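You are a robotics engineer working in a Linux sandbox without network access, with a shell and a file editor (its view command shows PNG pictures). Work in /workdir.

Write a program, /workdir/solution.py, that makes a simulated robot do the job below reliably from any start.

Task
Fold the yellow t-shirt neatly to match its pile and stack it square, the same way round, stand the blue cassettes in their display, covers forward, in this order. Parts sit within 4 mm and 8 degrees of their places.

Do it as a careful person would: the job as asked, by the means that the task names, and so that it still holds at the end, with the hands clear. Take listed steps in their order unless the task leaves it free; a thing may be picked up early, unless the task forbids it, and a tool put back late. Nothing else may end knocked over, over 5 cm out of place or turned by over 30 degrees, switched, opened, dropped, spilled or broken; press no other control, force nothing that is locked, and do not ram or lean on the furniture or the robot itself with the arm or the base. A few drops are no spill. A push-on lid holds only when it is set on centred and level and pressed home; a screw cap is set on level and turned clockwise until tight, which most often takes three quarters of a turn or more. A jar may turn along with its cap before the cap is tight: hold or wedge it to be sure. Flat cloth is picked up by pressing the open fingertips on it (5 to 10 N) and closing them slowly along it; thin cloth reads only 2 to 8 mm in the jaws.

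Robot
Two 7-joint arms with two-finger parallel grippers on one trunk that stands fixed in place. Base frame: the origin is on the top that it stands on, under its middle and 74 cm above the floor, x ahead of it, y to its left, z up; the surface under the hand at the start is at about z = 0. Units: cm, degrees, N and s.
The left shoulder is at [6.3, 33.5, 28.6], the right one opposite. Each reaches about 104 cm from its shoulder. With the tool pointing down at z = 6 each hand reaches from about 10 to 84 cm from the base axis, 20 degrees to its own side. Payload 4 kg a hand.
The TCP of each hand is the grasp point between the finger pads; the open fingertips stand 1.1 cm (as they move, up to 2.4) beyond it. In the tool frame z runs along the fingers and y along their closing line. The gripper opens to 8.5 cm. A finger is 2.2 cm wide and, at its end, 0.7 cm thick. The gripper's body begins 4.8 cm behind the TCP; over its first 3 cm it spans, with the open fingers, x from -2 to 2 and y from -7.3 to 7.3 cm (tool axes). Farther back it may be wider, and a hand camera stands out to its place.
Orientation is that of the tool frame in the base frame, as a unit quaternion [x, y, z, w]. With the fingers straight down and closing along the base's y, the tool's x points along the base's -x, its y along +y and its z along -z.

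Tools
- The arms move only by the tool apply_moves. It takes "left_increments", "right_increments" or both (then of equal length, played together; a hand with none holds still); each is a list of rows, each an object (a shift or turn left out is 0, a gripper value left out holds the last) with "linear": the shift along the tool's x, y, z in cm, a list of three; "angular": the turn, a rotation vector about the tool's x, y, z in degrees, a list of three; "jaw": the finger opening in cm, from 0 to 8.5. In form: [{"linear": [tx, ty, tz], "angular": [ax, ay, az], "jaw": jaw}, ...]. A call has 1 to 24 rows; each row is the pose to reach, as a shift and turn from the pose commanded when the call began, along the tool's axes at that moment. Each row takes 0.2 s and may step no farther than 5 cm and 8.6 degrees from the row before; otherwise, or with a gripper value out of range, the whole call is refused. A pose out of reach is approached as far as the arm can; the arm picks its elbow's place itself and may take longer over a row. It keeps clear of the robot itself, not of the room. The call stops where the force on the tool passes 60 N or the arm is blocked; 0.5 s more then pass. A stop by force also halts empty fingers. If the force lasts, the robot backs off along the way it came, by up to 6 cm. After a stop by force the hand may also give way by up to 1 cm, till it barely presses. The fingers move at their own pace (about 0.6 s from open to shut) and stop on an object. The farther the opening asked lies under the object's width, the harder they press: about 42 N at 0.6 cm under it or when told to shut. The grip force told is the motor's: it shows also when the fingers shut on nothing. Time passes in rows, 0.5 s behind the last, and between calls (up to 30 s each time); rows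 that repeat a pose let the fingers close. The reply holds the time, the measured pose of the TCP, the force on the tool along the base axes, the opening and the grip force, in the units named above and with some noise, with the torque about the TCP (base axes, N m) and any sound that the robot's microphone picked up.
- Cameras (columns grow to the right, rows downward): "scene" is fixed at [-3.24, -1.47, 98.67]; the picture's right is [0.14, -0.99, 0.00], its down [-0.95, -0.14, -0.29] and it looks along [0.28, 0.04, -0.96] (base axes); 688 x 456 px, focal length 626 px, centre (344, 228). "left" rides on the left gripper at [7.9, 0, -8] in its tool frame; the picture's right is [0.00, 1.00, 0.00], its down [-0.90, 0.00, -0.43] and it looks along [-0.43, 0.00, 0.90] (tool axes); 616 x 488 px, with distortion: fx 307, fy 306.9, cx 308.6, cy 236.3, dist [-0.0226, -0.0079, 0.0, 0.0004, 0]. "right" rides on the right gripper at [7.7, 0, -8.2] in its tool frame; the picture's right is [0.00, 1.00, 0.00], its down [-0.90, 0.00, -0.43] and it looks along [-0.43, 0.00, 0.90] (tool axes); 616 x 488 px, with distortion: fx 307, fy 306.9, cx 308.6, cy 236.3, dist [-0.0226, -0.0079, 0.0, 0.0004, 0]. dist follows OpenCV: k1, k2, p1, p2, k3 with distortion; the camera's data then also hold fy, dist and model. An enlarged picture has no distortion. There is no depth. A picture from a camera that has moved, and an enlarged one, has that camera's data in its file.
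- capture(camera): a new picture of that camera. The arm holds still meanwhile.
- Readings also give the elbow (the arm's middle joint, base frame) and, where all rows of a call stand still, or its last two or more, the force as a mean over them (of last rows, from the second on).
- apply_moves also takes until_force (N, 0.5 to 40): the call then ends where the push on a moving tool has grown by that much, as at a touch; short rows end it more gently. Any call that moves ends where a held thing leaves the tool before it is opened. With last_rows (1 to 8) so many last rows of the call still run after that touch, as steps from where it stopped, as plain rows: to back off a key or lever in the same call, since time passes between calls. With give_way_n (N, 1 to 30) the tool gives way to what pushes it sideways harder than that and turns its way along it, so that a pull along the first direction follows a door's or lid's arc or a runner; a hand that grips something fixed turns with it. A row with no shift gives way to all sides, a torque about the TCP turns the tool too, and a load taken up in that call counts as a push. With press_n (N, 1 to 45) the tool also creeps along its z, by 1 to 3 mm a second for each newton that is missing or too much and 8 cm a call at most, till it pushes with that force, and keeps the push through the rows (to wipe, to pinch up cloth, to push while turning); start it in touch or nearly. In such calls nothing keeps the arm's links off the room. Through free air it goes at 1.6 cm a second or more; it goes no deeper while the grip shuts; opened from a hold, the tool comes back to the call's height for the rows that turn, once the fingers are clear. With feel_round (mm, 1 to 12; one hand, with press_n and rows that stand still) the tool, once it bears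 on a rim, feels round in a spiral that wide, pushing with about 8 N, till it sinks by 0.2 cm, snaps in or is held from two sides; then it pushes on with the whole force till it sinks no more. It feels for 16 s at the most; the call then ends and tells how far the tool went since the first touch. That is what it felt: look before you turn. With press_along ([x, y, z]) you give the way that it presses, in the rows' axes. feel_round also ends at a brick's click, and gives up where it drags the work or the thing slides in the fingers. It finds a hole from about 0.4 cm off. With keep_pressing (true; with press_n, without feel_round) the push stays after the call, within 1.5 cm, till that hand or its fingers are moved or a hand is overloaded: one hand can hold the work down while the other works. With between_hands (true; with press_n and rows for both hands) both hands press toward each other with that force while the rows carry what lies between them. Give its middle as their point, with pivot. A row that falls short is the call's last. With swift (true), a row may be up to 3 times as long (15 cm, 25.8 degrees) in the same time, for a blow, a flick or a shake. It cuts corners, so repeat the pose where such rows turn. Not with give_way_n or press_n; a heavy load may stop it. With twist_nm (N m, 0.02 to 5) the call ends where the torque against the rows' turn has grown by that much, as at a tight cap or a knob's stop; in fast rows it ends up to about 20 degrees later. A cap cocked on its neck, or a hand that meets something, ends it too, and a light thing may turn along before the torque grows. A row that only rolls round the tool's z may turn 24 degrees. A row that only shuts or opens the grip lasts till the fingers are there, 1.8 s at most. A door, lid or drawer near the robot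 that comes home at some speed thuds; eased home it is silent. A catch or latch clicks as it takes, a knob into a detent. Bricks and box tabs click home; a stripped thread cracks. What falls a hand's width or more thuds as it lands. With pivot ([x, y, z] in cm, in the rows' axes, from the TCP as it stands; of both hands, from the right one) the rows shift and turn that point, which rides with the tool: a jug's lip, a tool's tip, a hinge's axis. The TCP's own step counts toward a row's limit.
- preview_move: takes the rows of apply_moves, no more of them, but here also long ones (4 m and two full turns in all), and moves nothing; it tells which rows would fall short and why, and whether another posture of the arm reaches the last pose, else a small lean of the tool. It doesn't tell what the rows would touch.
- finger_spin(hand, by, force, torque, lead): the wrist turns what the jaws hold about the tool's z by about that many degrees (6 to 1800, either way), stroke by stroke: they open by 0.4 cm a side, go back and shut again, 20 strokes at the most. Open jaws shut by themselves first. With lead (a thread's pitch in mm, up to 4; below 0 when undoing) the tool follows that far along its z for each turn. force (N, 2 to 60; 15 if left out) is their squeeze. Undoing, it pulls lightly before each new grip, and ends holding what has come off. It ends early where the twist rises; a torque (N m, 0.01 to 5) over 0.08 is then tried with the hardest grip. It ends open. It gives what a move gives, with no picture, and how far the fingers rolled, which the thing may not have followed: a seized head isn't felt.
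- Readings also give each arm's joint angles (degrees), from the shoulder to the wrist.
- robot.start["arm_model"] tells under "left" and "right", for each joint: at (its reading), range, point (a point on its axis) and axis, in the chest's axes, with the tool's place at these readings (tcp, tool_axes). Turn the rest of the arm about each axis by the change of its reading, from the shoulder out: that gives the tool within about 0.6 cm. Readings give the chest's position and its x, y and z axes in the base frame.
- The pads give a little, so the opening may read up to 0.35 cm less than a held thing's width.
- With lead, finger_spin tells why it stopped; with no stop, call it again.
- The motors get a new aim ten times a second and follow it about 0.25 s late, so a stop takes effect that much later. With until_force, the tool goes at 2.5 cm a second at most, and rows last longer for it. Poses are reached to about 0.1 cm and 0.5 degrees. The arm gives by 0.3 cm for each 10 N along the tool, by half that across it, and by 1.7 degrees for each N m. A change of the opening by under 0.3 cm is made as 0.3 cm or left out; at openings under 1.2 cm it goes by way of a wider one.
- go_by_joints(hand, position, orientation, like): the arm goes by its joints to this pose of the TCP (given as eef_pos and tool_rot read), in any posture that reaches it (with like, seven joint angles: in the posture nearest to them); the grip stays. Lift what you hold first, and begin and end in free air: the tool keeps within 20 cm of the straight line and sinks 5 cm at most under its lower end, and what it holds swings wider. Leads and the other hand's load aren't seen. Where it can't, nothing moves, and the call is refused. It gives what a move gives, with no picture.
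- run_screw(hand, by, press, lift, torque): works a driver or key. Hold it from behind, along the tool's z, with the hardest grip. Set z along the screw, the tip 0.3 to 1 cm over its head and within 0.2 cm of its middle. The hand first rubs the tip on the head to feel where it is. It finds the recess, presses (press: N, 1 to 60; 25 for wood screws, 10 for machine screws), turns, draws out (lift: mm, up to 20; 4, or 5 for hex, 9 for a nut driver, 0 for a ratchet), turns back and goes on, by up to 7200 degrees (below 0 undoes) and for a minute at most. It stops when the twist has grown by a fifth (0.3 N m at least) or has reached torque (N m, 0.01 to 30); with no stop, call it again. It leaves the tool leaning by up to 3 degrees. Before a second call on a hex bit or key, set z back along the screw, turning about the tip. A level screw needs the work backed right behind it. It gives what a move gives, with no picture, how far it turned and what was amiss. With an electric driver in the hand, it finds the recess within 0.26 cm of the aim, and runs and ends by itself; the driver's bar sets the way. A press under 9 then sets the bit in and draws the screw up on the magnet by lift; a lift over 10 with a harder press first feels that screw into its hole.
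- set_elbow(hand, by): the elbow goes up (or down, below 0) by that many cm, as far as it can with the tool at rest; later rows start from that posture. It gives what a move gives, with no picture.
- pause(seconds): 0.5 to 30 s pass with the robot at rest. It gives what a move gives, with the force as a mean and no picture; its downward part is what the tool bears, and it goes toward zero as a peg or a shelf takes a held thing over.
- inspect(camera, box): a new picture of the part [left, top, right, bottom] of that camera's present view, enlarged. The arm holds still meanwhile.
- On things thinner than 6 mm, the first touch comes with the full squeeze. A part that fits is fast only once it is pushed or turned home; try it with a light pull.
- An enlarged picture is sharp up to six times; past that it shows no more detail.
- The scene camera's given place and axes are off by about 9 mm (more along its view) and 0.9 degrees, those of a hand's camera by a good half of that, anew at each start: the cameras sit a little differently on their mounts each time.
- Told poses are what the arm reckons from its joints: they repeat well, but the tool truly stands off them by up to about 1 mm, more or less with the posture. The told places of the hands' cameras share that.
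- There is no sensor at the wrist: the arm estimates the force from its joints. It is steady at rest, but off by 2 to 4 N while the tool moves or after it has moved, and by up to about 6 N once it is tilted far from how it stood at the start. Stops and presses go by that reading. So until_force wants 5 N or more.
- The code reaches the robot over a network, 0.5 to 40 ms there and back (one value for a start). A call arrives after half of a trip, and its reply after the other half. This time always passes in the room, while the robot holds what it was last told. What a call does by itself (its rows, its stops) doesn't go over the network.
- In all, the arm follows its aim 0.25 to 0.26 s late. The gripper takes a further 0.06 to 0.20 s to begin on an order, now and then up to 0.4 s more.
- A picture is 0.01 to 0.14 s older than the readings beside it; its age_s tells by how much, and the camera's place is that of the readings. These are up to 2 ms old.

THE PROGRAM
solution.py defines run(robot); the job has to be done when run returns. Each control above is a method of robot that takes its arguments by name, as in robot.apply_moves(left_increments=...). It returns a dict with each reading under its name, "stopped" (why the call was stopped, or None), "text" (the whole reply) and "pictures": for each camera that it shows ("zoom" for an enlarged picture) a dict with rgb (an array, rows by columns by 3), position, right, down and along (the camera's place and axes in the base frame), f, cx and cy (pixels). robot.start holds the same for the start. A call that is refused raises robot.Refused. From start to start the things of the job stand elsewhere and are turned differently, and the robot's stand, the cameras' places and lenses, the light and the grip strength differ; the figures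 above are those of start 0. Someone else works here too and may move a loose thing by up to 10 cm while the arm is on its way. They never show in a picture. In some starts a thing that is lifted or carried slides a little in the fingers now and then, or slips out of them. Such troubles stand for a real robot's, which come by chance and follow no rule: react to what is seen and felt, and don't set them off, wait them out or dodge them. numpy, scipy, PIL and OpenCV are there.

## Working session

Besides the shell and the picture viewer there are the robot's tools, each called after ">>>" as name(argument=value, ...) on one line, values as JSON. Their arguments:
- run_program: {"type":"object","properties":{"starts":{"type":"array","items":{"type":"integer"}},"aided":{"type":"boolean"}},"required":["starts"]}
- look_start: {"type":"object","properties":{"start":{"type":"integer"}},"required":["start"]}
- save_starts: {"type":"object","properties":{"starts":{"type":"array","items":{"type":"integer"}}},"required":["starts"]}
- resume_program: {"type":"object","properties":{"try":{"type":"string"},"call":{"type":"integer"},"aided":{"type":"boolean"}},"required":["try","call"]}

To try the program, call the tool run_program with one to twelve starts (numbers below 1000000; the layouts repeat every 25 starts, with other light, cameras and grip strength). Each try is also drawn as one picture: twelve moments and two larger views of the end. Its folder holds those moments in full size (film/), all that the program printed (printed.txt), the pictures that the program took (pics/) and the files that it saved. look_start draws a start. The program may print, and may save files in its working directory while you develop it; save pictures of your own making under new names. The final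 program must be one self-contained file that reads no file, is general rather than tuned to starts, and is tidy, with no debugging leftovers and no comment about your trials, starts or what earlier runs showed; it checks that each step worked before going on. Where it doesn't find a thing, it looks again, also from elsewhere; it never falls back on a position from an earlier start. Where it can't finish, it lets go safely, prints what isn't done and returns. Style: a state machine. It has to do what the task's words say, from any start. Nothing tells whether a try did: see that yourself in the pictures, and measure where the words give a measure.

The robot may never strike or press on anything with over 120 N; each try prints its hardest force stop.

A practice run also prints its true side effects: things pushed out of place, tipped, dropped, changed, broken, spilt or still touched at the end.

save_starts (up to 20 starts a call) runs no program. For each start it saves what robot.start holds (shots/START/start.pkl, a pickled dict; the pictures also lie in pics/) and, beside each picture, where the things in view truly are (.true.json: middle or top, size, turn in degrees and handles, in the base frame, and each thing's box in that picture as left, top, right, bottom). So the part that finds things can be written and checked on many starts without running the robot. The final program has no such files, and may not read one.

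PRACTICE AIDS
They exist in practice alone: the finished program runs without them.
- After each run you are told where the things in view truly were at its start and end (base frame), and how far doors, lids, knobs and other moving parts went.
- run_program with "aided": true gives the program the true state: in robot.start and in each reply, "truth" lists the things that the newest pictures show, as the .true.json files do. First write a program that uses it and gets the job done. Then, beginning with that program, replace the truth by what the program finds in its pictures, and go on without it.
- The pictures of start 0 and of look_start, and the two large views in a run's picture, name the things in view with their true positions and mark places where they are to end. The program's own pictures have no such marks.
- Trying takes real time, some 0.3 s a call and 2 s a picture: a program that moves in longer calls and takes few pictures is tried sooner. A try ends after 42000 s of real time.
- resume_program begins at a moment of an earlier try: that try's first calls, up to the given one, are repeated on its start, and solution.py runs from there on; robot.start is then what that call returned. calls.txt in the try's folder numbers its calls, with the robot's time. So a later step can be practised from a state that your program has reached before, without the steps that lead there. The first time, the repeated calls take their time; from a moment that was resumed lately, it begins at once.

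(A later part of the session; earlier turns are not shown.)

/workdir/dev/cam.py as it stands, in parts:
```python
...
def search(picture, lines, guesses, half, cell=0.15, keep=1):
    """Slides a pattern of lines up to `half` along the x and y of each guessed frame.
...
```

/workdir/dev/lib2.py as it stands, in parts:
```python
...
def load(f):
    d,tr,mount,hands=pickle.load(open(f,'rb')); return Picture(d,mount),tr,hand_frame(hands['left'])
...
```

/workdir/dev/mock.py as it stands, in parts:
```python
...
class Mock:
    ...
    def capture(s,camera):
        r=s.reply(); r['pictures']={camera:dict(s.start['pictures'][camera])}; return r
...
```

```bash
cd /workdir; cat dev/t23.py dev/vs.py dev/lib2.py dev/t22.py dev/mock.py; python3 dev/t23.py 017 0 2 4 6 8 10 2>&1 | tail -20
```

```text
from lib2 import *
run=sys.argv[1]; ims=[]
for s in sys.argv[2:]:
    fs=sorted(glob.glob(f'../runs/{run}_start{s}/*survey_strip.pkl'))
    st=sorted(glob.glob(f'../runs/{run}_start{s}/*survey_stack.pkl'))
    logs=open(f'../runs/{run}_start{s}/log.txt').read()
    seq=re.findall(r'STATE (\w+)|pic (\w+)',logs); pics=[]; 
    k=[i for i,(a,b) in enumerate(seq) if a=='stack_shirt']
    if k:
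        n=[b for a,b in seq[:k[0]] if b][-1]; p,tr,h=load(f'../runs/{run}_start{s}/{n}.pkl')
        c=[t for t in tr if 'kids' in t['name']][0]
        a=draw([p],np.array([c['centre'][0],15,0.6]),(13,24),None,[q[:2] for q in c['own_corners']],s,cell=0.16)
    else: a=np.zeros((163,301,3),np.uint8)
    b=np.zeros((163,163,3),np.uint8)
    if st:
        p,tr,h=load(st[-1]); P=[t for t in tr if 'folded' in t['name'] and t['centre'][2]>3]; c=[t for t in tr if 'kids' in t['name']][0]
        if P:
            F=frame([*P[0]['centre'][:2],6.3],P[0]['yaw']-90); b=np.ascontiguousarray(p.view(p.rgb,F,(14.6,14.6),0.18)[:,:,::-1])
            px=lambda x,y:(int(round(81+y/0.18)),int(round(81+x/0.18)))
            cv2.rectangle(b,px(-11.45,-9.45),px(11.45,9.45),(255,0,0))
            for q in c['own_corners']: cv2.circle(b,px(*local(F,q[:2])),2,(0,0,255),-1)
            print(s,'corners',local(F,np.array(c['corners'])[:,:2]).round(1).tolist(),'z',[q[2] for q in c['own_corners']],'neck',local(F,c['neck'][:2]).round(1),'top',c['top_z'])
    ims.append(np.hstack([a[:163],b[:163]]))
grid(ims,3)
# vs.py cols cell run_dir:first:last ...: ortho mosaics of the survey pictures (hem corners red, cuffs blue)
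from lib2 import *
cols=int(sys.argv[1]); cell=float(sys.argv[2]); ims=[]
for arg in sys.argv[3:]:
    d,lo,hi=arg.split(':'); groups=[]
    for f in sorted(glob.glob('../runs/'+d+'/*.pkl'),key=lambda f:int(f.split('/')[-1].split('_')[0])):
        n=f.split('/')[-1][:-4]; k=int(n.split('_')[0]); st=n.split('_',1)[1]
        if not int(lo)<=k<=int(hi) or st not in('survey_shirt','survey_strip'): continue
        p,tr,h=load(f)
        if abs(h[0,3]-29.2)<1.5 or not groups: groups.append([d[-2:]+' '+n[:3],[p],tr])
        else: groups[-1][1].append(p)
    for n,ps,tr in groups:
        sh=[t for t in tr or [] if 'kids' in t['name']]; mid=np.array([32,16,0.4])
        im=draw(ps,mid,(25,29),None,[],n,cell=cell)
        for i,c in enumerate(sh[0]['own_corners'] if sh else []):
            cv2.circle(im,tuple(((np.array(c[:2])-mid[:2])/cell+np.array(im.shape[:2])//2).round().astype(int)[::-1].tolist()),3,(0,0,255) if i<2 else (255,0,0),-1)
        ims.append(im)
grid(ims,cols)
import pickle,time,glob,re,sys
def note(*a): pass
exec(''.join(open('/workdir/dev/'+f).read() for f in ('core.py','cam.py','tape.py','cloth.py')))
np.set_printoptions(precision=2,suppress=True,linewidth=190)
def load(f):
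    d,tr,mount,hands=pickle.load(open(f,'rb')); return Picture(d,mount),tr,hand_frame(hands['left'])
def true_stand(tr):
    st=[t for t in tr if 'stand' in t['name']]
    return frame([*st[0]['centre'][:2],0],st[0]['yaw']-90) if st else None
def draw(pics,middle,half,cloth,marks=(),name='',cell=0.125):
    rgb=0; seen=0
    for p in pics:
        v=p.view(p.rgb,frame(middle),half,cell); c=p.view(p.clear,frame(middle),half,cell)[...,None]
        rgb=np.where(seen,rgb,v); seen=np.where(seen,seen,c)
    im=np.ascontiguousarray(np.where(seen,rgb,rgb//2)[:,:,::-1].astype(np.uint8))
    px=lambda q:tuple(((np.asarray(q)[:2]-middle[:2])/cell+np.array(im.shape[:2])//2).round().astype(int)[::-1].tolist())
    for x in range(-10,70,10):
        cv2.putText(im,str(x),(0,px((x,0))[1]+4),0,0.35,(255,255,255))
        for y in range(-40,80,10): cv2.drawMarker(im,px((x,y)),(255,255,255),0,4)
    for y in range(-40,80,10): cv2.putText(im,str(y),(px((0,y))[0]-8,10),0,0.35,(255,255,255))
    if cloth is not None:
        for q in cloth.outline: cv2.circle(im,px(q),0,(255,0,255))
        for q in cloth.printed: cv2.circle(im,px(q),0,(255,0,0))
    for m in marks:
        m=np.array(m)
        if m.ndim==1: cv2.circle(im,px(m),3,(0,0,255),-1)
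        else: cv2.polylines(im,[np.array([px(q) for q in m])],False,(255,255,0))
    cv2.putText(im,name,(4,im.shape[0]-5),0,0.42,(0,0,255)); return im
def grid(ims,cols):
    H=max(i.shape[0] for i in ims); W=max(i.shape[1] for i in ims); rows=-(-len(ims)//cols)
    M=np.zeros((rows*H,cols*W,3),np.uint8)
    for k,im in enumerate(ims): M[k//cols*H:k//cols*H+im.shape[0],k%cols*W:k%cols*W+im.shape[1]]=im
    cv2.imwrite('/workdir/dev/v.png',M)
def box(P): return [on(P.frame,x,y*P.width/2) for x,y in((0,1),(P.length,1),(P.length,-1),(0,-1),(0,1))]
exec(open('/workdir/dev/lib2.py').read()+''.join(open('/workdir/dev/'+f).read() for f in('job0.py','job1.py','job2.py')))
from mock import Mock
V=dict(line1=-7.5,line2=15.5,end1=(23,28),end2=(0.3,28),inset=1.6,brush=3)
def job():
    m=Mock(0,False); J=Job(m); J.arms.repost('right',PARKED); J.arms.repost('left',pose((30,10),32,-30)); views(J); m.bad=[]; m.n=0; return m,J
def rep(name,m):
    print(name,'t%.0f'%m.t,[(n,'%.1f'%w[0],w[1],'%.1f'%e[0]) for n,w,e in m.bad]); m.bad=[]; m.n=0; m.t=0
def views(J):
    J.withdraw()
    for v in SHIRT_VIEWS[:2]: J.look(*v)
if __name__=='__main__':
    for face in (True,False):
        for c,yaw in (((31,10),73),((29,9),66)):
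            m,J=job(); J.face=face; J.panel=Panel(frame([*c,0],yaw),31,0,0); print(J.hem_grips()); J.spread_shirt(); views(J); rep(f'spread {face} {c}',m)
    for e in ((23,28),(27,10)):
        m,J=job(); V['end1']=e; J.panel=Panel(frame([11,11.5,0],10),31,0,0); J.fold_first_side(); views(J); rep('fold1',m)
        for e2 in ((0.3,28),(0.3,-25),(0.3,0)):
            m,J=job(); V['end2']=e2; J.panel=Panel(frame([e[0]+10.5,37,0],-90),24,44.5,0); J.fold_second_side(); views(J); rep(f'fold2 {e2}',m)
        for V['inset'] in (1.6,2.6):
          for c in ((26,56,77),(33,57,90),(26,53,114)):
            m,J=job(); pile=Panel(frame([*c[:2],0],c[2]+90)@frame([-11.4,0,0]),18.9,22.9,0)
            J.see_pile=lambda h:J.look((*c[:2],h),48,0); find_packet=lambda c:pile
            J.panel=Panel(frame([e[0]+7,37,0],-90),17.2,44.5,0); J.stack_shirt(); J.withdraw(); J.look((*c[:2],5),48,0); J.unstack_shirt(); views(J); rep(f"stack {V['inset']} {c}",m)
"""Kinematic stand-in for the robot: follows rows by IK, reports joint limits and clearances."""
import sys; sys.path.insert(0,'/workdir/dev')
import numpy as np, pickle
from scipy.spatial.transform import Rotation as Rot
from kin import Arm
def seg(a,b,r,n=8): return [(a+(b-a)*k/(n-1),r) for k in range(n)]
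class Mock:
    class Refused(Exception): pass
    def __init__(s,start=0,verbose=True):
        s.start=pickle.load(open(f'/workdir/shots/{start}/start.pkl','rb'))
        s.arm={h:Arm(h,s.start) for h in('left','right')}; s.q={h:a.at.copy() for h,a in s.arm.items()}
        s.cmd={h:s.arm[h].fk(s.q[h])[:2] for h in s.arm}; s.jaw={h:8.5 for h in s.arm}; s.t=0; s.verbose=verbose; s.n=0; s.bad=[]
    def parts(s,h):
        p,R,P,A=s.arm[h].fk(s.q[h]); T=lambda x,y,z:p+R@np.array([x,y,z]); w=1.5+s.jaw[h]*0.55
        d={'base':seg(P[1]*[1,1,0],P[1],4.7),'upper':seg(P[1],P[3],4.6,12),'fore':seg(P[3],P[5],4.3,10),'wrist':seg(P[5],T(0,0,-11),4.2),
           'vision':seg(T(6,-3,-17),T(6,3,-17),2.5,3),'cam':seg(T(8.3,-1,-9.5),T(8.3,1,-9.5),2.6,2),
           'body':seg(T(0,-w,-6),T(0,w,-6),2.0,4),'fing':seg(T(0,-s.jaw[h]/2-.4,1),T(0,-s.jaw[h]/2-.8,-4),1,3)+seg(T(0,s.jaw[h]/2+.4,1),T(0,s.jaw[h]/2+.8,-4),1,3)}
        return {k:(np.array([c for c,_ in v]),v[0][1]) for k,v in d.items()}
    def clear(s):
        L,R=s.parts('left'),s.parts('right'); out=[]
        D=lambda a,b:np.linalg.norm(a[0][:,None]-b[0][None],axis=2).min()-a[1]-b[1]
        for a in L:
            for b in R: out.append((D(L[a],R[b]),'L.%s-R.%s'%(a,b)))
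        pole=(np.array([[-7,0,z] for z in range(0,80,3)],float),3.0); foot=(np.array([[x,0,z] for x in(-4,0,1) for z in(2,6,9)],float),5.0)
        for n,X in(('L',L),('R',R)):
            for a in('wrist','vision','cam','body','fing'):
                out+=[(D(X[a],X['base']),f'{n}.{a}-base'),(D(X[a],X['upper']),f'{n}.{a}-upper'),(D(X[a],foot),f'{n}.{a}-post')]
                if a!='fing':
                    out.append(((X[a][0][:,2].min()-X[a][1])+(0 if X[a][0][:,0].min()<53 else 50),f'{n}.{a}-table'))
            for a in X: out.append((D(X[a],pole),f'{n}.{a}-pole'))
            if getattr(s,'boxes',None):
                for a in('vision','cam','body','fing'):
                    for nm,(lo,hi) in s.boxes.items():
                        out.append((np.linalg.norm(X[a][0]-np.clip(X[a][0],lo,hi),axis=1).min()-X[a][1],f'{n}.{a}-{nm}'))
        return min(out)
    def reply(s):
        r={'t':round(s.t,1),'stopped':None,'text':'','pictures':{}}
        for h in s.arm:
            p,R=s.cmd[h]; r[h+'_eef_pos']=p.tolist(); r[h+'_tool_rot']=Rot.from_matrix(R).as_quat().tolist(); r[h+'_ft_force']=[0,0,0]
            r[h+'_grip_width']=max(s.jaw[h],0.4); r[h+'_finger_force']=0; r[h+'_joint angles']=s.q[h].round().tolist()
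        return r
    def apply_moves(s,left_increments=None,right_increments=None,**kw):
        rows={h:v for h,v in(('left',left_increments),('right',right_increments)) if v}; c0=dict(s.cmd); n=len(next(iter(rows.values()))); s.n+=1
        assert n<=24 and all(len(v)==n for v in rows.values())
        worst=(99,''); err=(0,'')
        for i in range(n):
            for h,v in rows.items():
                p0,R0=c0[h]; p=p0+R0@np.array(v[i]['linear']); R=R0@Rot.from_rotvec(v[i]['angular'],degrees=True).as_matrix()
                st=np.linalg.norm(p-s.cmd[h][0]); tu=np.degrees(Rot.from_matrix(R@s.cmd[h][1].T).magnitude())
                if not kw.get('swift') and (st>5 or tu>8.6): raise s.Refused(f'{h} row {i} step {st} turn {tu}')
                s.cmd[h]=(p,R); s.jaw[h]=v[i].get('jaw',s.jaw[h]); s.q[h],e=s.arm[h].ik(p,R,s.q[h]); err=max(err,(e,h))
            worst=min(worst,s.clear())
        s.t+=0.2*n+0.5
        if worst[0]<1.5 or err[0]>0.1: s.bad.append((s.n,worst,err))
        if s.verbose: print('  call %d t %.1f rows %d clear %.1f %s'%(s.n,s.t,n,*worst),'IK ERR %.1f %s'%err if err[0]>0.1 else '',*[f'{h[0]}{s.cmd[h][0].round().astype(int).tolist()} q{s.q[h].round().astype(int).tolist()}' for h in rows])
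        return s.reply()
    def go_by_joints(s,hand,position,orientation,like):
        R=Rot.from_quat(orientation).as_matrix(); s.q[hand],e=s.arm[hand].ik(position,R,like,200); s.cmd[hand]=(np.array(position),R); s.t+=5
        if s.verbose: print('  joints',hand,s.q[hand].round(),round(e,2))
        return s.reply()
    def capture(s,camera):
        r=s.reply(); r['pictures']={camera:dict(s.start['pictures'][camera])}; return r
    def pause(s,seconds): s.t+=seconds; r=s.reply(); return r
Traceback (most recent call last):
  File "/workdir/dev/t23.py", line 6, in <module>
    logs=open(f'../runs/{run}_start{s}/log.txt').read()
         ~~~~^^^^^^^^^^^^^^^^^^^^^^^^^^^^^^^^^^^
FileNotFoundError: [Errno 2] No such file or directory: '../runs/017_start0/log.txt'
```

```bash
cd /workdir/dev; python3 t23.py 017 0 2 4 6 8 10 2>&1 | tail -20; ls ../runs/017_start0 | head -80; ls ../runs/017_start0/film
```

```text
0 corners [[11.1, 7.3], [-5.8, 13.4], [-7.0, -11.2], [10.9, -8.6]] z [6.7, 5.0, 7.2, 6.2] neck [-8.9 -0.4] top 8.5
2 corners [[11.1, -7.9], [9.9, 7.9], [-8.0, 13.5], [-6.5, -12.3]] z [5.7, 3.5, 5.5, 7.5] neck [-10.   -1.1] top 8.5
4 corners [[11.3, -8.1], [10.9, 7.9], [-6.8, 8.9], [-6.1, -11.7]] z [7.4, 7.0, 5.9, 5.8] neck [-8.9 -2. ] top 9.6
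6 corners [[12.2, -8.5], [9.4, 8.3], [-8.0, 13.1], [-5.6, -12.6]] z [7.2, 2.4, 6.5, 6.1] neck [-9.  -2.9] top 7.9
8 corners [[11.2, -6.6], [11.0, 7.6], [-7.5, 9.5], [-8.7, -10.5]] z [6.0, 7.7, 6.0, 5.9] neck [-9.  -0.8] top 9.4
10 corners [[11.8, 7.7], [-7.1, 12.2], [-7.9, -9.7], [12.7, -6.9]] z [6.6, 5.5, 5.6, 5.8] neck [-8.4 -0.5] top 8.4
01_prepare.pkl
02_prepare.pkl
03_prepare.pkl
04_prepare.pkl
05_prepare.pkl
06_prepare.pkl
07_prepare.pkl
08_survey_pile.pkl
09_survey_shirt.pkl
10_open_shirt.pkl
11_open_shirt_scene.pk
12_survey_shirt.pkl
13_survey_shirt.pkl
14_spread_shirt_scene.pk
15_survey_shirt.pkl
16_survey_shirt.pkl
17_open_shirt.pkl
18_open_shirt.pkl
19_open_shirt_scene.pk
20_survey_shirt.pkl
21_survey_shirt.pkl
22_open_shirt.pkl
23_open_shirt_scene.pk
24_survey_shirt.pkl
25_survey_shirt.pkl
26_spread_shirt_scene.pk
27_survey_shirt.pkl
28_survey_shirt.pkl
29_fold_first_side_scene.pk
30_survey_strip.pkl
31_survey_strip.pkl
32_stack_shirt.pkl
33_stack_shirt_scene.pk
34_survey_stack.pkl
35_survey_shirt.pkl
36_open_shirt.pkl
37_open_shirt_scene.pk
38_survey_shirt.pkl
39_open_shirt.pkl
40_open_shirt_scene.pk
calls.txt
film
film.png
log.txt
pics
printed.txt
solution.py
00_0s.png
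01_181s.png
02_600s.png
03_1115s.png
04_2070s.png
05_2818s.png
06_3461s.png
07_4711s.png
08_6412s.png
09_7873s.png
10_9183s.png
11_10710s.png
```

View /workdir/dev/v.png

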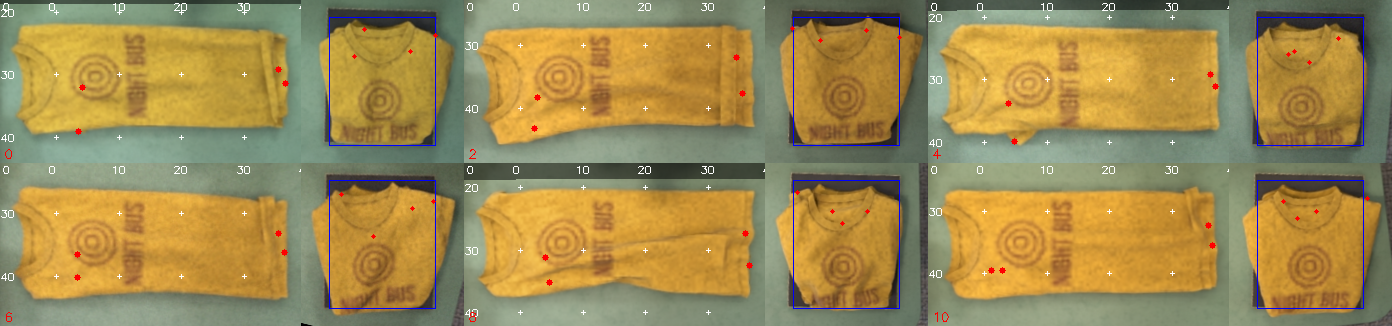

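```bash
cd /workdir; python3 - <<'E'
import re,glob,collections
D=collections.defaultdict(list)
for f in sorted(glob.glob('runs/01[67]_start*/log.txt')):
    st=None; seq=[]
    for l in open(f):
        if l.startswith('STATE'):
            if st and seq: D[st].append((f[5:16],seq))
            st=l.split()[1]; seq=[]
            if st=='finish': break
        elif l.startswith('  . t'):
            m=re.findall(r'([lr]) \[([^\]]*)\] w([\d.]+)',l)
            seq.append(' '.join('%s z%.1f w%s'%(h,float(p.split(',')[2]),w) for h,p,w in m))
for k in ('stack_shirt','unstack_shirt'):
    print(k)
    for n,s in D[k]: print(n,[x for x in s if re.search(r'w[01]\.',x)][:4])
for k in ('fold_second_side','fold_first_side'):
    print(k)
    for n,s in D[k][-8:]: print(n,[x for x in s if re.search(r'w[01]\.',x)][:2])
E
cat dev/e5.py; cat runs/010_start2/printed.txt | tail -30 | cut -c1-220
```

```text
stack_shirt
016_start0/ ['l z0.4 w0.88 r z0.5 w0.8', 'l z28.6 w0.45 r z28.6 w0.48']
016_start17 ['l z0.4 w0.36 r z0.6 w0.2', 'l z28.9 w0.32 r z28.7 w0.2']
016_start4/ ['l z0.4 w0.36 r z0.6 w0.76', 'l z28.9 w0.32 r z28.5 w0.4']
016_start6/ ['l z0.5 w0.84 r z0.5 w0.72', 'l z28.8 w0.36 r z28.3 w0.41']
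017_start0/ ['l z0.4 w0.32 r z0.7 w0.45', 'l z28.9 w0.29 r z28.6 w0.4']
017_start1/ ['l z1.5 w0.0 r z0.7 w0.79', 'l z1.5 w0.0', 'l z1.6 w0.0']
017_start1/ ['l z1.2 w0.0 r z0.6 w0.49', 'l z1.0 w0.2', 'l z30.9 w0.2 r z29.6 w0.49']
017_start10 ['l z0.4 w0.84 r z0.6 w0.81', 'l z29.0 w0.36 r z28.7 w0.39']
017_start2/ ['l z0.4 w0.2 r z0.6 w0.23', 'l z28.9 w0.2 r z28.6 w0.23']
017_start3/ ['l z0.8 w0.19 r z0.8 w0.77', 'l z30.8 w0.19 r z28.0 w0.38']
017_start4/ ['l z0.4 w0.84 r z0.6 w0.64', 'l z28.9 w0.44 r z28.6 w0.4']
017_start5/ ['l z1.3 w0.0 r z0.6 w0.84', 'l z1.2 w0.0', 'l z1.4 w0.0']
017_start5/ ['l z0.5 w0.64 r z0.7 w0.76', 'l z28.9 w0.48 r z28.4 w0.44']
017_start6/ ['l z0.4 w0.19 r z0.7 w0.79', 'l z28.9 w0.19 r z28.3 w0.41']
017_start7/ ['l z0.8 w0.0 r z0.6 w0.32', 'l z0.6 w0.2', 'l z27.3 w0.2 r z26.2 w0.32']
017_start8/ ['l z0.4 w0.48 r z0.4 w0.28', 'l z28.8 w0.43 r z28.5 w0.24']
017_start9/ ['l z1.1 w0.0 r z0.7 w0.79', 'l z1.2 w0.0', 'l z1.3 w0.0']
017_start9/ ['l z1.1 w0.16 r z0.7 w0.79', 'l z30.0 w0.16 r z27.3 w0.76']
unstack_shirt
017_start0/ ['l z5.8 w0.48']
017_start10 ['l z5.9 w0.84']
017_start2/ ['l z6.1 w0.76']
017_start4/ ['l z5.9 w0.68']
017_start5/ ['l z5.6 w0.52']
017_start6/ ['l z5.6 w0.0', 'l z5.6 w0.36']
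017_start8/ ['l z5.7 w0.28']
fold_second_side
017_start2/ ['l z0.2 w0.23 r z0.2 w0.36']
017_start3/ ['l z0.2 w0.0 r z0.3 w0.35', 'l z0.2 w0.45']
017_start4/ ['l z0.3 w0.84 r z0.3 w0.76']
017_start5/ ['l z0.3 w0.76 r z0.2 w0.4']
017_start6/ ['l z0.3 w0.79 r z0.2 w0.36']
017_start7/ ['l z0.3 w0.36 r z0.2 w0.36']
017_start8/ ['l z0.3 w0.36 r z0.2 w0.32']
017_start9/ ['l z0.3 w0.29 r z0.3 w0.43']
fold_first_side
017_start2/ ['l z0.1 w0.23 r z0.2 w0.33', 'l z18.8 w0.23 r z18.6 w0.33']
017_start3/ ['l z0.2 w0.19 r z0.3 w0.35', 'l z18.8 w0.19 r z18.5 w0.35']
017_start4/ ['l z0.3 w0.56 r z0.3 w0.4', 'l z18.9 w0.36 r z18.5 w0.36']
017_start5/ ['l z0.3 w0.36 r z0.3 w0.36', 'l z18.5 w0.36 r z18.6 w0.32']
017_start6/ ['l z0.2 w0.24 r z0.2 w0.31', 'l z18.6 w0.17 r z18.4 w0.31']
017_start7/ ['l z0.2 w0.24 r z0.1 w0.36', 'l z18.8 w0.24 r z18.4 w0.32']
017_start8/ ['l z0.2 w0.32 r z0.3 w0.32', 'l z18.9 w0.32 r z18.4 w0.32']
017_start9/ ['l z0.3 w0.36 r z0.3 w0.36', 'l z18.4 w0.36 r z18.7 w0.36']


def run(robot):
    arms = Arms(robot)
    t = truth(arms); pts = [np.array(p[:2]) for p in t['own_corners']]
    o = (pts[0] + pts[1]) / 2; ax = np.array(t['neck'][:2]) - o; L = norm(ax); ax /= L; sd = np.array([-ax[1], ax[0]]); th = heading(ax)
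    a, b = 1.6, min(L - 2, (48 - (o - 9.5 * sd)[0]) / ax[0]); half = (b - a) / 2
    c = o + ax * (a + b) / 2 - 9.5 * sd; line = th + 180; cams = (-180, 0)
    g = pair(c, line, half, 0, cams)
    pinch(arms, g, via={'left': [up(g['left'], 20)], 'right': [pose((40, -8), 22, 100)]})
    P = lambda c, line, z, lean=(0, 0), h=half: pair(c, line, h, z, cams, lean)
    arms.go(ways(P(c + 7 * sd, line, 14), P(c + 14 * sd + [3, 0], line - 5, 30), P((48, 17), 125, 31), P((57, 16), 90, 29), P((57, 16), 90, 19))); show(arms, 'hung'); keep(arms, 'scene', 'i_hung')
    lay(arms, ways(P((46, 16), 90, 16), P((36, 16), 90, 11), P((27, 16), 90, 4, (-20, 0)), P((23, 16), 90, 0.8, (-28, 0), half - 0.3)), 3.6)
    look(arms, 'j_fold1')
    x2 = 23 + 17.8
    g = P((x2, 16), 90, 0)
    pinch(arms, g, via={'left': [up(g['left'], 20)], 'right': [up(g['right'], 16)]})
    lay(arms, ways(P((x2 - 4, 16), 90, 7), P((x2 - 11, 16), 90, 13), P((x2 - 9, 16), 90, 12), P((x2 - 3, 16), 90, 5, (20, 0)), P((x2 + 0.5, 16), 90, 1, (28, 0), half - 0.3)), 3.0)
    look(arms, 'k_fold2')
    # cross fold
    top = 16 - half - (L + 1.5 - b); c = np.array([(23 + x2) / 2, top + 23.5]); half = 7.3; cams = (-180, -180)
    P = lambda c, line, z, lean=(0, 0), inward=(0, 15): pair(c, line, half, z, cams, lean, inward)
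    g = P(c, 180, 0)
    pinch(arms, g, via={'left': [up(g['left'], 20)], 'right': [pose((42, 0), 18, 10)]})
    pc, yaw = PILE; f = unit(yaw - 90); near = pc - 11.45 * f; far = pc + 11.45 * f
    arms.go(ways(P(c, 180, 14), P(c + [0, 6], 175, 30), P((28, 42), 130, 31, (-5, 0)), P(near, yaw, 30, (-15, 0), (0, 22)))); show(arms, 'over'); keep(arms, 'scene', 'l_over')
    lay(arms, ways(P(near + 2 * f, yaw, 26, (-10, 0), (0, 22)), P(near + 12 * f, yaw, 17, 5 * f, (0, 22)), P(far - 4 * f, yaw, 9.5, 20 * f, (0, 22)), P(far - 1.5 * f, yaw, 6.8, 30 * f, (0, 22))), 3.0)
    arms.go({'left': [up(arms.at['left'], 8), pose((30, 50), 32, 0, (10, 0))], 'right': [up(arms.at['right'], 10), pose((40, 10), 24, 0)]}, jaw=4)
    keep(arms, 'left', 'm_pile'); keep(arms, 'scene', 'm_pile_scene')

PILE = (np.array([28.2, 56.2]), 88)
low | t | 68.7 | real 953 | l [13.5, 2.9, 0.5, 10.2, -0.2, 0.1] w3.99 | r [47.9, 9.3, 0.4, 190.7, 0.1, -0.6] w3.99 | 
pinched | t | 81.0 | real 1204 | l [13.6, 3.0, 0.3, 10.4, -0.0, 0.1] w0.43 | r [47.9, 9.4, 0.2, 190.8, 0.4, -0.2] w0.36 | 
hung | t | 86.7 | real 1473 | l [57.1, 33.3, 18.5, -90.2, -0.2, -0.2] w0.4 | r [57.0, -1.5, 18.6, 90.0, -0.4, -0.2] w0.36 | 
   TRUE i_hung [[55.9, 35.0, 13.8], [56.2, 34.8, -4.8], [56.5, 1.7, -13.5], [55.4, 3.0, 6.1]] [57.4, -7.1, 10.9] 0.13 20.2 [[58.0, 34.9, 13.3], [55.3, 34.8, -1.8], [57.1, -8.5, 16.4], [57.8, -8.9, 5.6]]
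laid | t | 90.8 | real 1712 | l [26.2, 33.0, 7.0, -90.2, -28.0, 0.2] w2.51 | r [26.4, -1.0, 7.0, 90.1, -27.8, 0.3] w2.44 | 
   TRUE j_fold1 [[27.0, 34.7, 0.2], [45.7, 35.2, 0.3], [53.3, 1.1, -2.5], [33.7, 3.3, 1.0]] [30.2, -6.9, 0.5] 0.75 2.4 [[51.6, -1.0, 0.0], [45.7, 35.2, 0.3], [21.8, 35.0, 1.1], [22.0, -5.6, 1.9]]
low | t | 98.5 | real 1785 | l [40.7, 33.4, 0.6, -89.8, -0.2, -0.0] w3.99 | r [40.8, -1.3, 0.5, 90.2, 0.0, -0.2] w4.03 | 
pinched | t | 106.0 | real 2237 | l [40.9, 33.4, 0.3, -89.8, 0.3, 0.0] w0.36 | r [40.9, -1.2, 0.2, 90.1, 0.4, 0.2] w0.4 | 
laid | t | 110.8 | real 2373 | l [39.3, 33.0, 7.5, -90.2, 15.7, -0.1] w2.57 | r [37.9, -1.2, 6.9, 89.8, 27.9, -0.3] w2.48 | 
   TRUE k_fold2 [[27.0, 34.7, 0.2], [39.8, 34.8, 0.2], [35.6, 1.9, 0.1], [34.2, 3.9, 1.0]] [32.3, -6.8, 0.6] 0.57 2.8 [[42.6, -5.6, 0.8], [42.9, 34.6, 0.9], [21.8, 35.1, 0.9], [23.2, -5.6, 1.7]]
low | t | 117.5 | real 2410 | l [24.4, 15.2, 0.4, 0.0, -1.5, 0.1] w4.03 | r [39.2, 15.3, 0.4, 0.0, -15.4, 0.1] w3.99 | 
pinched | t | 125.0 | real 2668 | l [24.4, 15.2, 0.4, 0.0, -1.1, -0.1] w0.79 | r [39.2, 15.2, 0.6, 0.2, -15.1, 0.1] w0.43 | 
over | t | 130.5 | real 2812 | l [17.2, 63.8, 30.0, -91.9, -15.3, 0.3] w0.4 | r [16.7, 49.4, 29.7, -92.2, -12.6, 34.6] w0.4 | 
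   TRUE l_over [[17.3, 61.8, 11.8], [19.8, 48.6, 10.8], [15.6, 52.5, 13.2], [17.1, 57.3, 15.6]] [14.0, 55.6, 9.7] 0.13 31.6 [[22.3, 48.4, 11.8], [19.2, 66.1, 11.9], [10.3, 66.0, 12.1], [10.9, 44.9, 11.9]]
laid | t | 134.8 | real 2931 | l [35.0, 63.2, 12.8, -92.2, 29.8, -0.9] w2.48 | r [34.4, 46.1, 12.2, -92.1, 31.2, 21.9] w2.48 | 
   TRUE m_pile [[24.3, 61.6, 5.9], [25.3, 46.9, 3.8], [23.3, 51.5, 5.6], [26.9, 56.8, 6.7]] [17.9, 55.4, 5.4] 0.35 8.4 [[39.8, 65.5, 6.2], [20.2, 67.1, 5.8], [19.5, 44.5, 3.2], [39.2, 44.9, 5.4]]
   TRUE m_pile_scene [[24.3, 61.6, 5.9], [25.3, 46.9, 3.8], [23.3, 51.5, 5.6], [26.9, 56.8, 6.7]] [17.9, 55.4, 5.4] 0.35 8.4 [[39.8, 65.5, 6.2], [20.2, 67.1, 5.8], [19.5, 44.5, 3.2], [39.2, 44.9, 5.4]]
```

```bash
cd /workdir; ls runs/010_start2 runs/010_start2/pics; python3 - <<'E'
import pickle,cv2,numpy as np,glob
ims=[]
for s in (0,2,4,8):
    f=sorted(glob.glob(f'runs/017_start{s}/*stack_shirt_scene.pk'))[0]
    d,tr=pickle.load(open(f,'rb')); ims.append(d['rgb'][:,:,::-1])
    c=[t for t in tr if 'kids' in t['name']]
    print(s,c[0] if c else None)
cv2.imwrite('dev/v.png',np.vstack([np.hstack(ims[:2]),np.hstack(ims[2:])]))
E
```

```text
runs/010_start2:
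calls.txt
film
film.png
i_hung.pkl
j_fold1.pkl
k_fold2.pkl
l_over.pkl
m_pile.pkl
m_pile_scene.pkl
pics
printed.txt
solution.py

runs/010_start2/pics:
032_left.json
032_left.png
040_scene.json
040_scene.png
044_left.json
044_left.png
051_left.json
051_left.png
056_scene.json
056_scene.png
060_left.json
060_left.png
061_scene.json
061_scene.png
0 {'name': 'yellow kids t-shirt', 'centre': [16.0, 56.7, 19.3], 'corners': [[21.7, 64.6, 11.1], [16.4, 69.1, 12.9], [8.0, 48.6, 13.0], [19.5, 48.6, 8.6]], 'top_z': 30.5, 'own_corners': [[16.7, 53.6, 7.3], [20.1, 64.6, 8.1], [15.8, 60.7, 13.4], [16.1, 51.8, 12.9]], 'lies_open': 0.12, 'neck': [13.5, 56.5, 10.2]}
2 {'name': 'yellow kids t-shirt', 'centre': [14.1, 56.9, 17.8], 'corners': [[20.2, 65.1, 9.9], [11.0, 69.7, 11.5], [9.6, 45.0, 12.0], [12.7, 43.9, 12.2]], 'top_z': 30.1, 'own_corners': [[15.6, 47.8, 7.2], [19.3, 66.2, 8.0], [14.2, 61.0, 8.8], [13.9, 52.8, 10.6]], 'lies_open': 0.15, 'neck': [11.2, 56.7, 8.4]}
4 {'name': 'yellow kids t-shirt', 'centre': [12.8, 54.8, 19.3], 'corners': [[17.0, 48.2, 11.6], [16.8, 64.1, 8.8], [6.5, 62.9, 13.4], [9.0, 43.6, 12.5]], 'top_z': 30.4, 'own_corners': [[14.5, 51.7, 6.7], [13.8, 60.5, 8.1], [13.6, 55.2, 14.2], [13.6, 53.0, 12.1]], 'lies_open': 0.12, 'neck': [9.3, 53.8, 9.5]}
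8 {'name': 'yellow kids t-shirt', 'centre': [17.8, 57.5, 19.4], 'corners': [[20.5, 65.7, 8.7], [12.7, 67.0, 13.1], [12.9, 47.6, 13.7], [22.3, 49.6, 8.4]], 'top_z': 30.3, 'own_corners': [[18.6, 50.5, 7.3], [19.5, 61.1, 8.9], [19.3, 58.0, 14.8], [18.5, 56.2, 11.8]], 'lies_open': 0.14, 'neck': [13.9, 57.8, 9.2]}
```

View /workdir/dev/v.png

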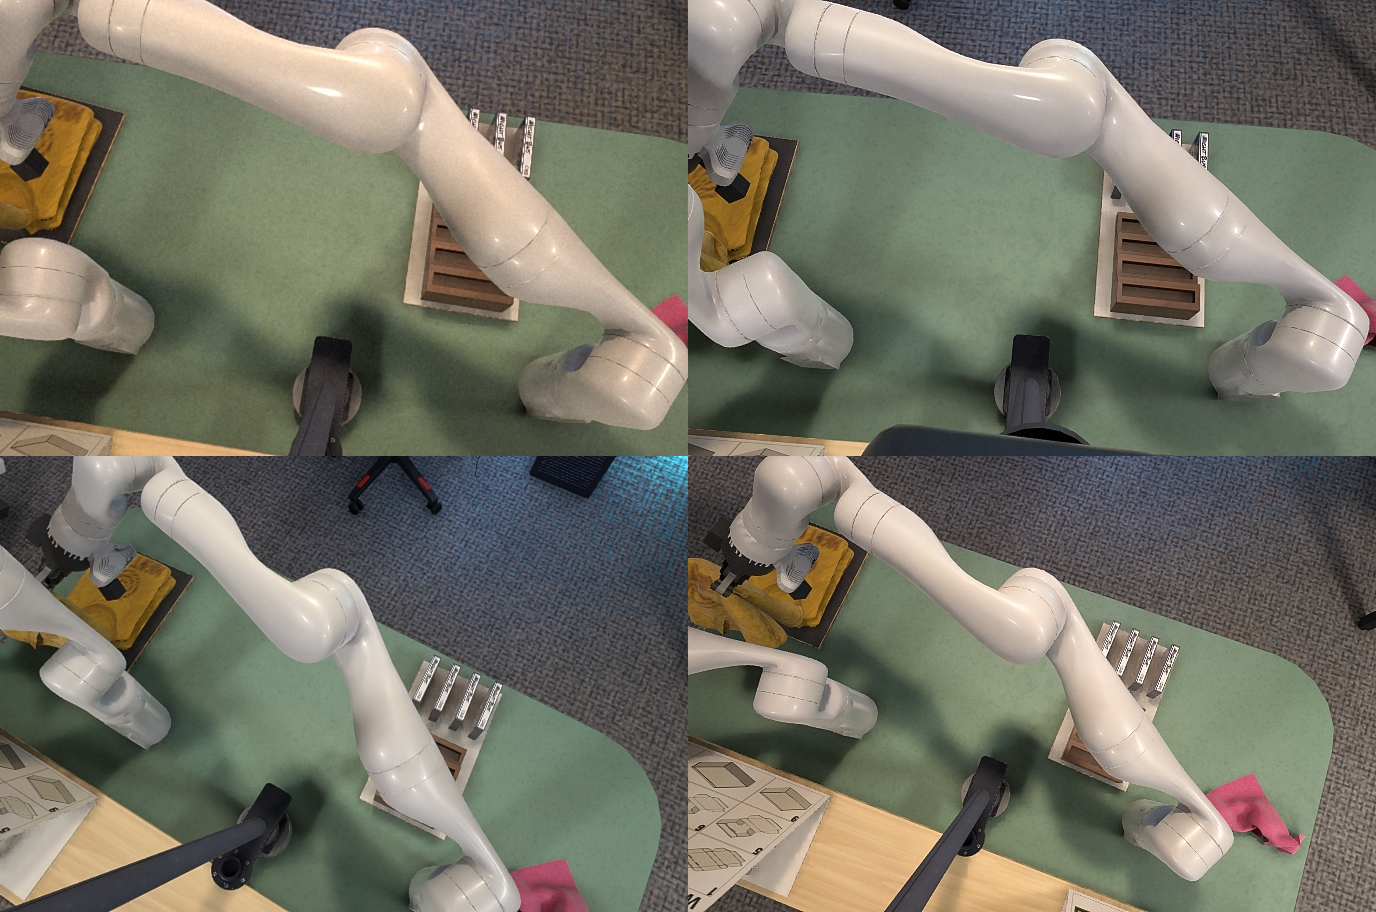

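```bash
cd /workdir; cp solution.py dev/old017.py; cat > solution.py <<'E'
import time
def run(robot):
    a = time.time()
    for _ in range(12):
        robot.capture(camera="left")
    print(time.strftime('%H:%M:%S', time.gmtime(a)), time.strftime('%H:%M:%S', time.gmtime(time.time())))
E
```

```text
(no output)
```

>>> run_program(starts=[0], aided=true)

```text
start 0: the program ran to its end; ended at 1 s after 12 calls; force stops 0; side effects: none; picture: runs/018_start0/film.png
truly, at the start (base frame, cm): yellow kids t-shirt middle [29.3, 20.9, 3.2], its own corners (two of the hem, then the upper outer ends) [[21.4, 20.5, 0.1], [28.6, 21.4, 0.1], [34.2, 11.1, 0.1], [23.8, 28.6, 0.1]], the middle of its top edge [37.7, 18.7, 0.5], 20% lying open; stepped cassette stand middle [24.7, -18.5, 4.4], turned 90.0 degrees; blue album cassette middle [41.7, -25.3, 4.4], turned 179.0 degrees; blue album cassette middle [41.7, -20.9, 4.4], turned -179.0 degrees; blue album cassette middle [41.8, -16.5, 4.4], turned 180.0 degrees; blue album cassette middle [41.8, -12.1, 4.4], turned 179.0 degrees; white tape board middle [31.9, -18.6, 0.5], turned 90.0 degrees
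truly, at the end (base frame, cm): yellow kids t-shirt middle [29.3, 20.9, 3.2], its own corners (two of the hem, then the upper outer ends) [[21.4, 20.5, 0.1], [28.6, 21.4, 0.1], [34.2, 11.1, 0.1], [23.8, 28.6, 0.1]], the middle of its top edge [37.7, 18.7, 0.5], 20% lying open; stepped cassette stand middle [24.7, -18.5, 4.4], turned 90.0 degrees; blue album cassette middle [41.7, -25.3, 4.4], turned 179.0 degrees; blue album cassette middle [41.7, -20.9, 4.4], turned -179.0 degrees; blue album cassette middle [41.8, -16.5, 4.4], turned 180.0 degrees; blue album cassette middle [41.8, -12.1, 4.4], turned 179.0 degrees; white tape board middle [31.9, -18.6, 0.5], turned 90.0 degrees
02:06:27 02:06:42
```

>>> run_program(starts=[1], aided=true)

```text
start 1: the program ran to its end; ended at 0 s after 12 calls; force stops 0; side effects: none; picture: runs/019_start1/film.png
truly, at the start (base frame, cm): yellow kids t-shirt middle [28.7, 19.1, 3.2], its own corners (two of the hem, then the upper outer ends) [[36.6, 19.5, 0.1], [29.4, 18.6, 0.1], [23.8, 28.9, 0.1], [34.2, 11.4, 0.1]], the middle of its top edge [20.3, 21.3, 0.5], 20% lying open; stepped cassette stand middle [23.4, -19.7, 4.4], turned 87.0 degrees; blue album cassette middle [40.1, -27.1, 4.4], turned 176.0 degrees; blue album cassette middle [40.3, -22.7, 4.4], turned 178.0 degrees; blue album cassette middle [40.5, -18.3, 4.4], turned 177.0 degrees; blue album cassette middle [40.7, -13.9, 4.4], turned 176.0 degrees; white tape board middle [30.6, -20.1, 0.5], turned 87.0 degrees; pink polishing cloth middle [13.8, -53.6, 1.8], its own corners [[14.8, -64.8, 0.1], [13.1, -55.4, 0.1], [4.8, -47.8, 0.1], [23.6, -52.1, 0.1]], 32% lying open
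truly, at the end (base frame, cm): yellow kids t-shirt middle [28.7, 19.1, 3.2], its own corners (two of the hem, then the upper outer ends) [[36.6, 19.5, 0.1], [29.4, 18.6, 0.1], [23.8, 28.9, 0.1], [34.2, 11.4, 0.1]], the middle of its top edge [20.3, 21.3, 0.5], 20% lying open; stepped cassette stand middle [23.4, -19.7, 4.4], turned 87.0 degrees; blue album cassette middle [40.1, -27.1, 4.4], turned 176.0 degrees; blue album cassette middle [40.3, -22.7, 4.4], turned 178.0 degrees; blue album cassette middle [40.5, -18.3, 4.4], turned 177.0 degrees; blue album cassette middle [40.7, -13.9, 4.4], turned 176.0 degrees; white tape board middle [30.6, -20.1, 0.5], turned 87.0 degrees; pink polishing cloth middle [13.8, -53.6, 1.8], its own corners [[14.8, -64.8, 0.1], [13.1, -55.4, 0.1], [4.8, -47.8, 0.1], [23.6, -52.1, 0.1]], 32% lying open
02:07:27 02:07:38
```

```bash
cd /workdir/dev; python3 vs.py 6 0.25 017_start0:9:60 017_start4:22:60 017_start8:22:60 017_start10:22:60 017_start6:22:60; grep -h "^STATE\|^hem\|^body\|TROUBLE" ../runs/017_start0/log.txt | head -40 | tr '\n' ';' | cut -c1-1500
```

```text
STATE prepare;STATE survey_pile;STATE survey_shirt;hem 6;STATE open_shirt;STATE survey_shirt;hem 2.9;body False False [31.86  8.   77.2 ] [32.4  29.11  0.54] 29.832867780352604;STATE spread_shirt;STATE survey_shirt;hem 4.2;body True False [ 8.14 11.92  7.05] [31.25 44.24  0.52] 28.851343122981294;STATE open_shirt;STATE survey_shirt;hem 6;STATE open_shirt;STATE survey_shirt;hem 2.7;body False False [29.51  6.16 71.97] [32.13 31.19  0.32] 31.49857139617605;STATE spread_shirt;STATE survey_shirt;hem 5.3;body True True [ 8.4  11.2  10.82] [31.42 43.9   0.37] 29.8563226134767;STATE fold_first_side;STATE survey_strip;STATE fold_second_side;STATE survey_strip;STATE stack_shirt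;STATE survey_stack;STATE unstack_shirt;STATE survey_shirt;hem 6;STATE open_shirt;STATE survey_shirt;hem 6;STATE open_shirt;STATE finish;TROUBLE a hand fell short of its goal;STATE finish;TROUBLE a hand fell short of its goal;
```

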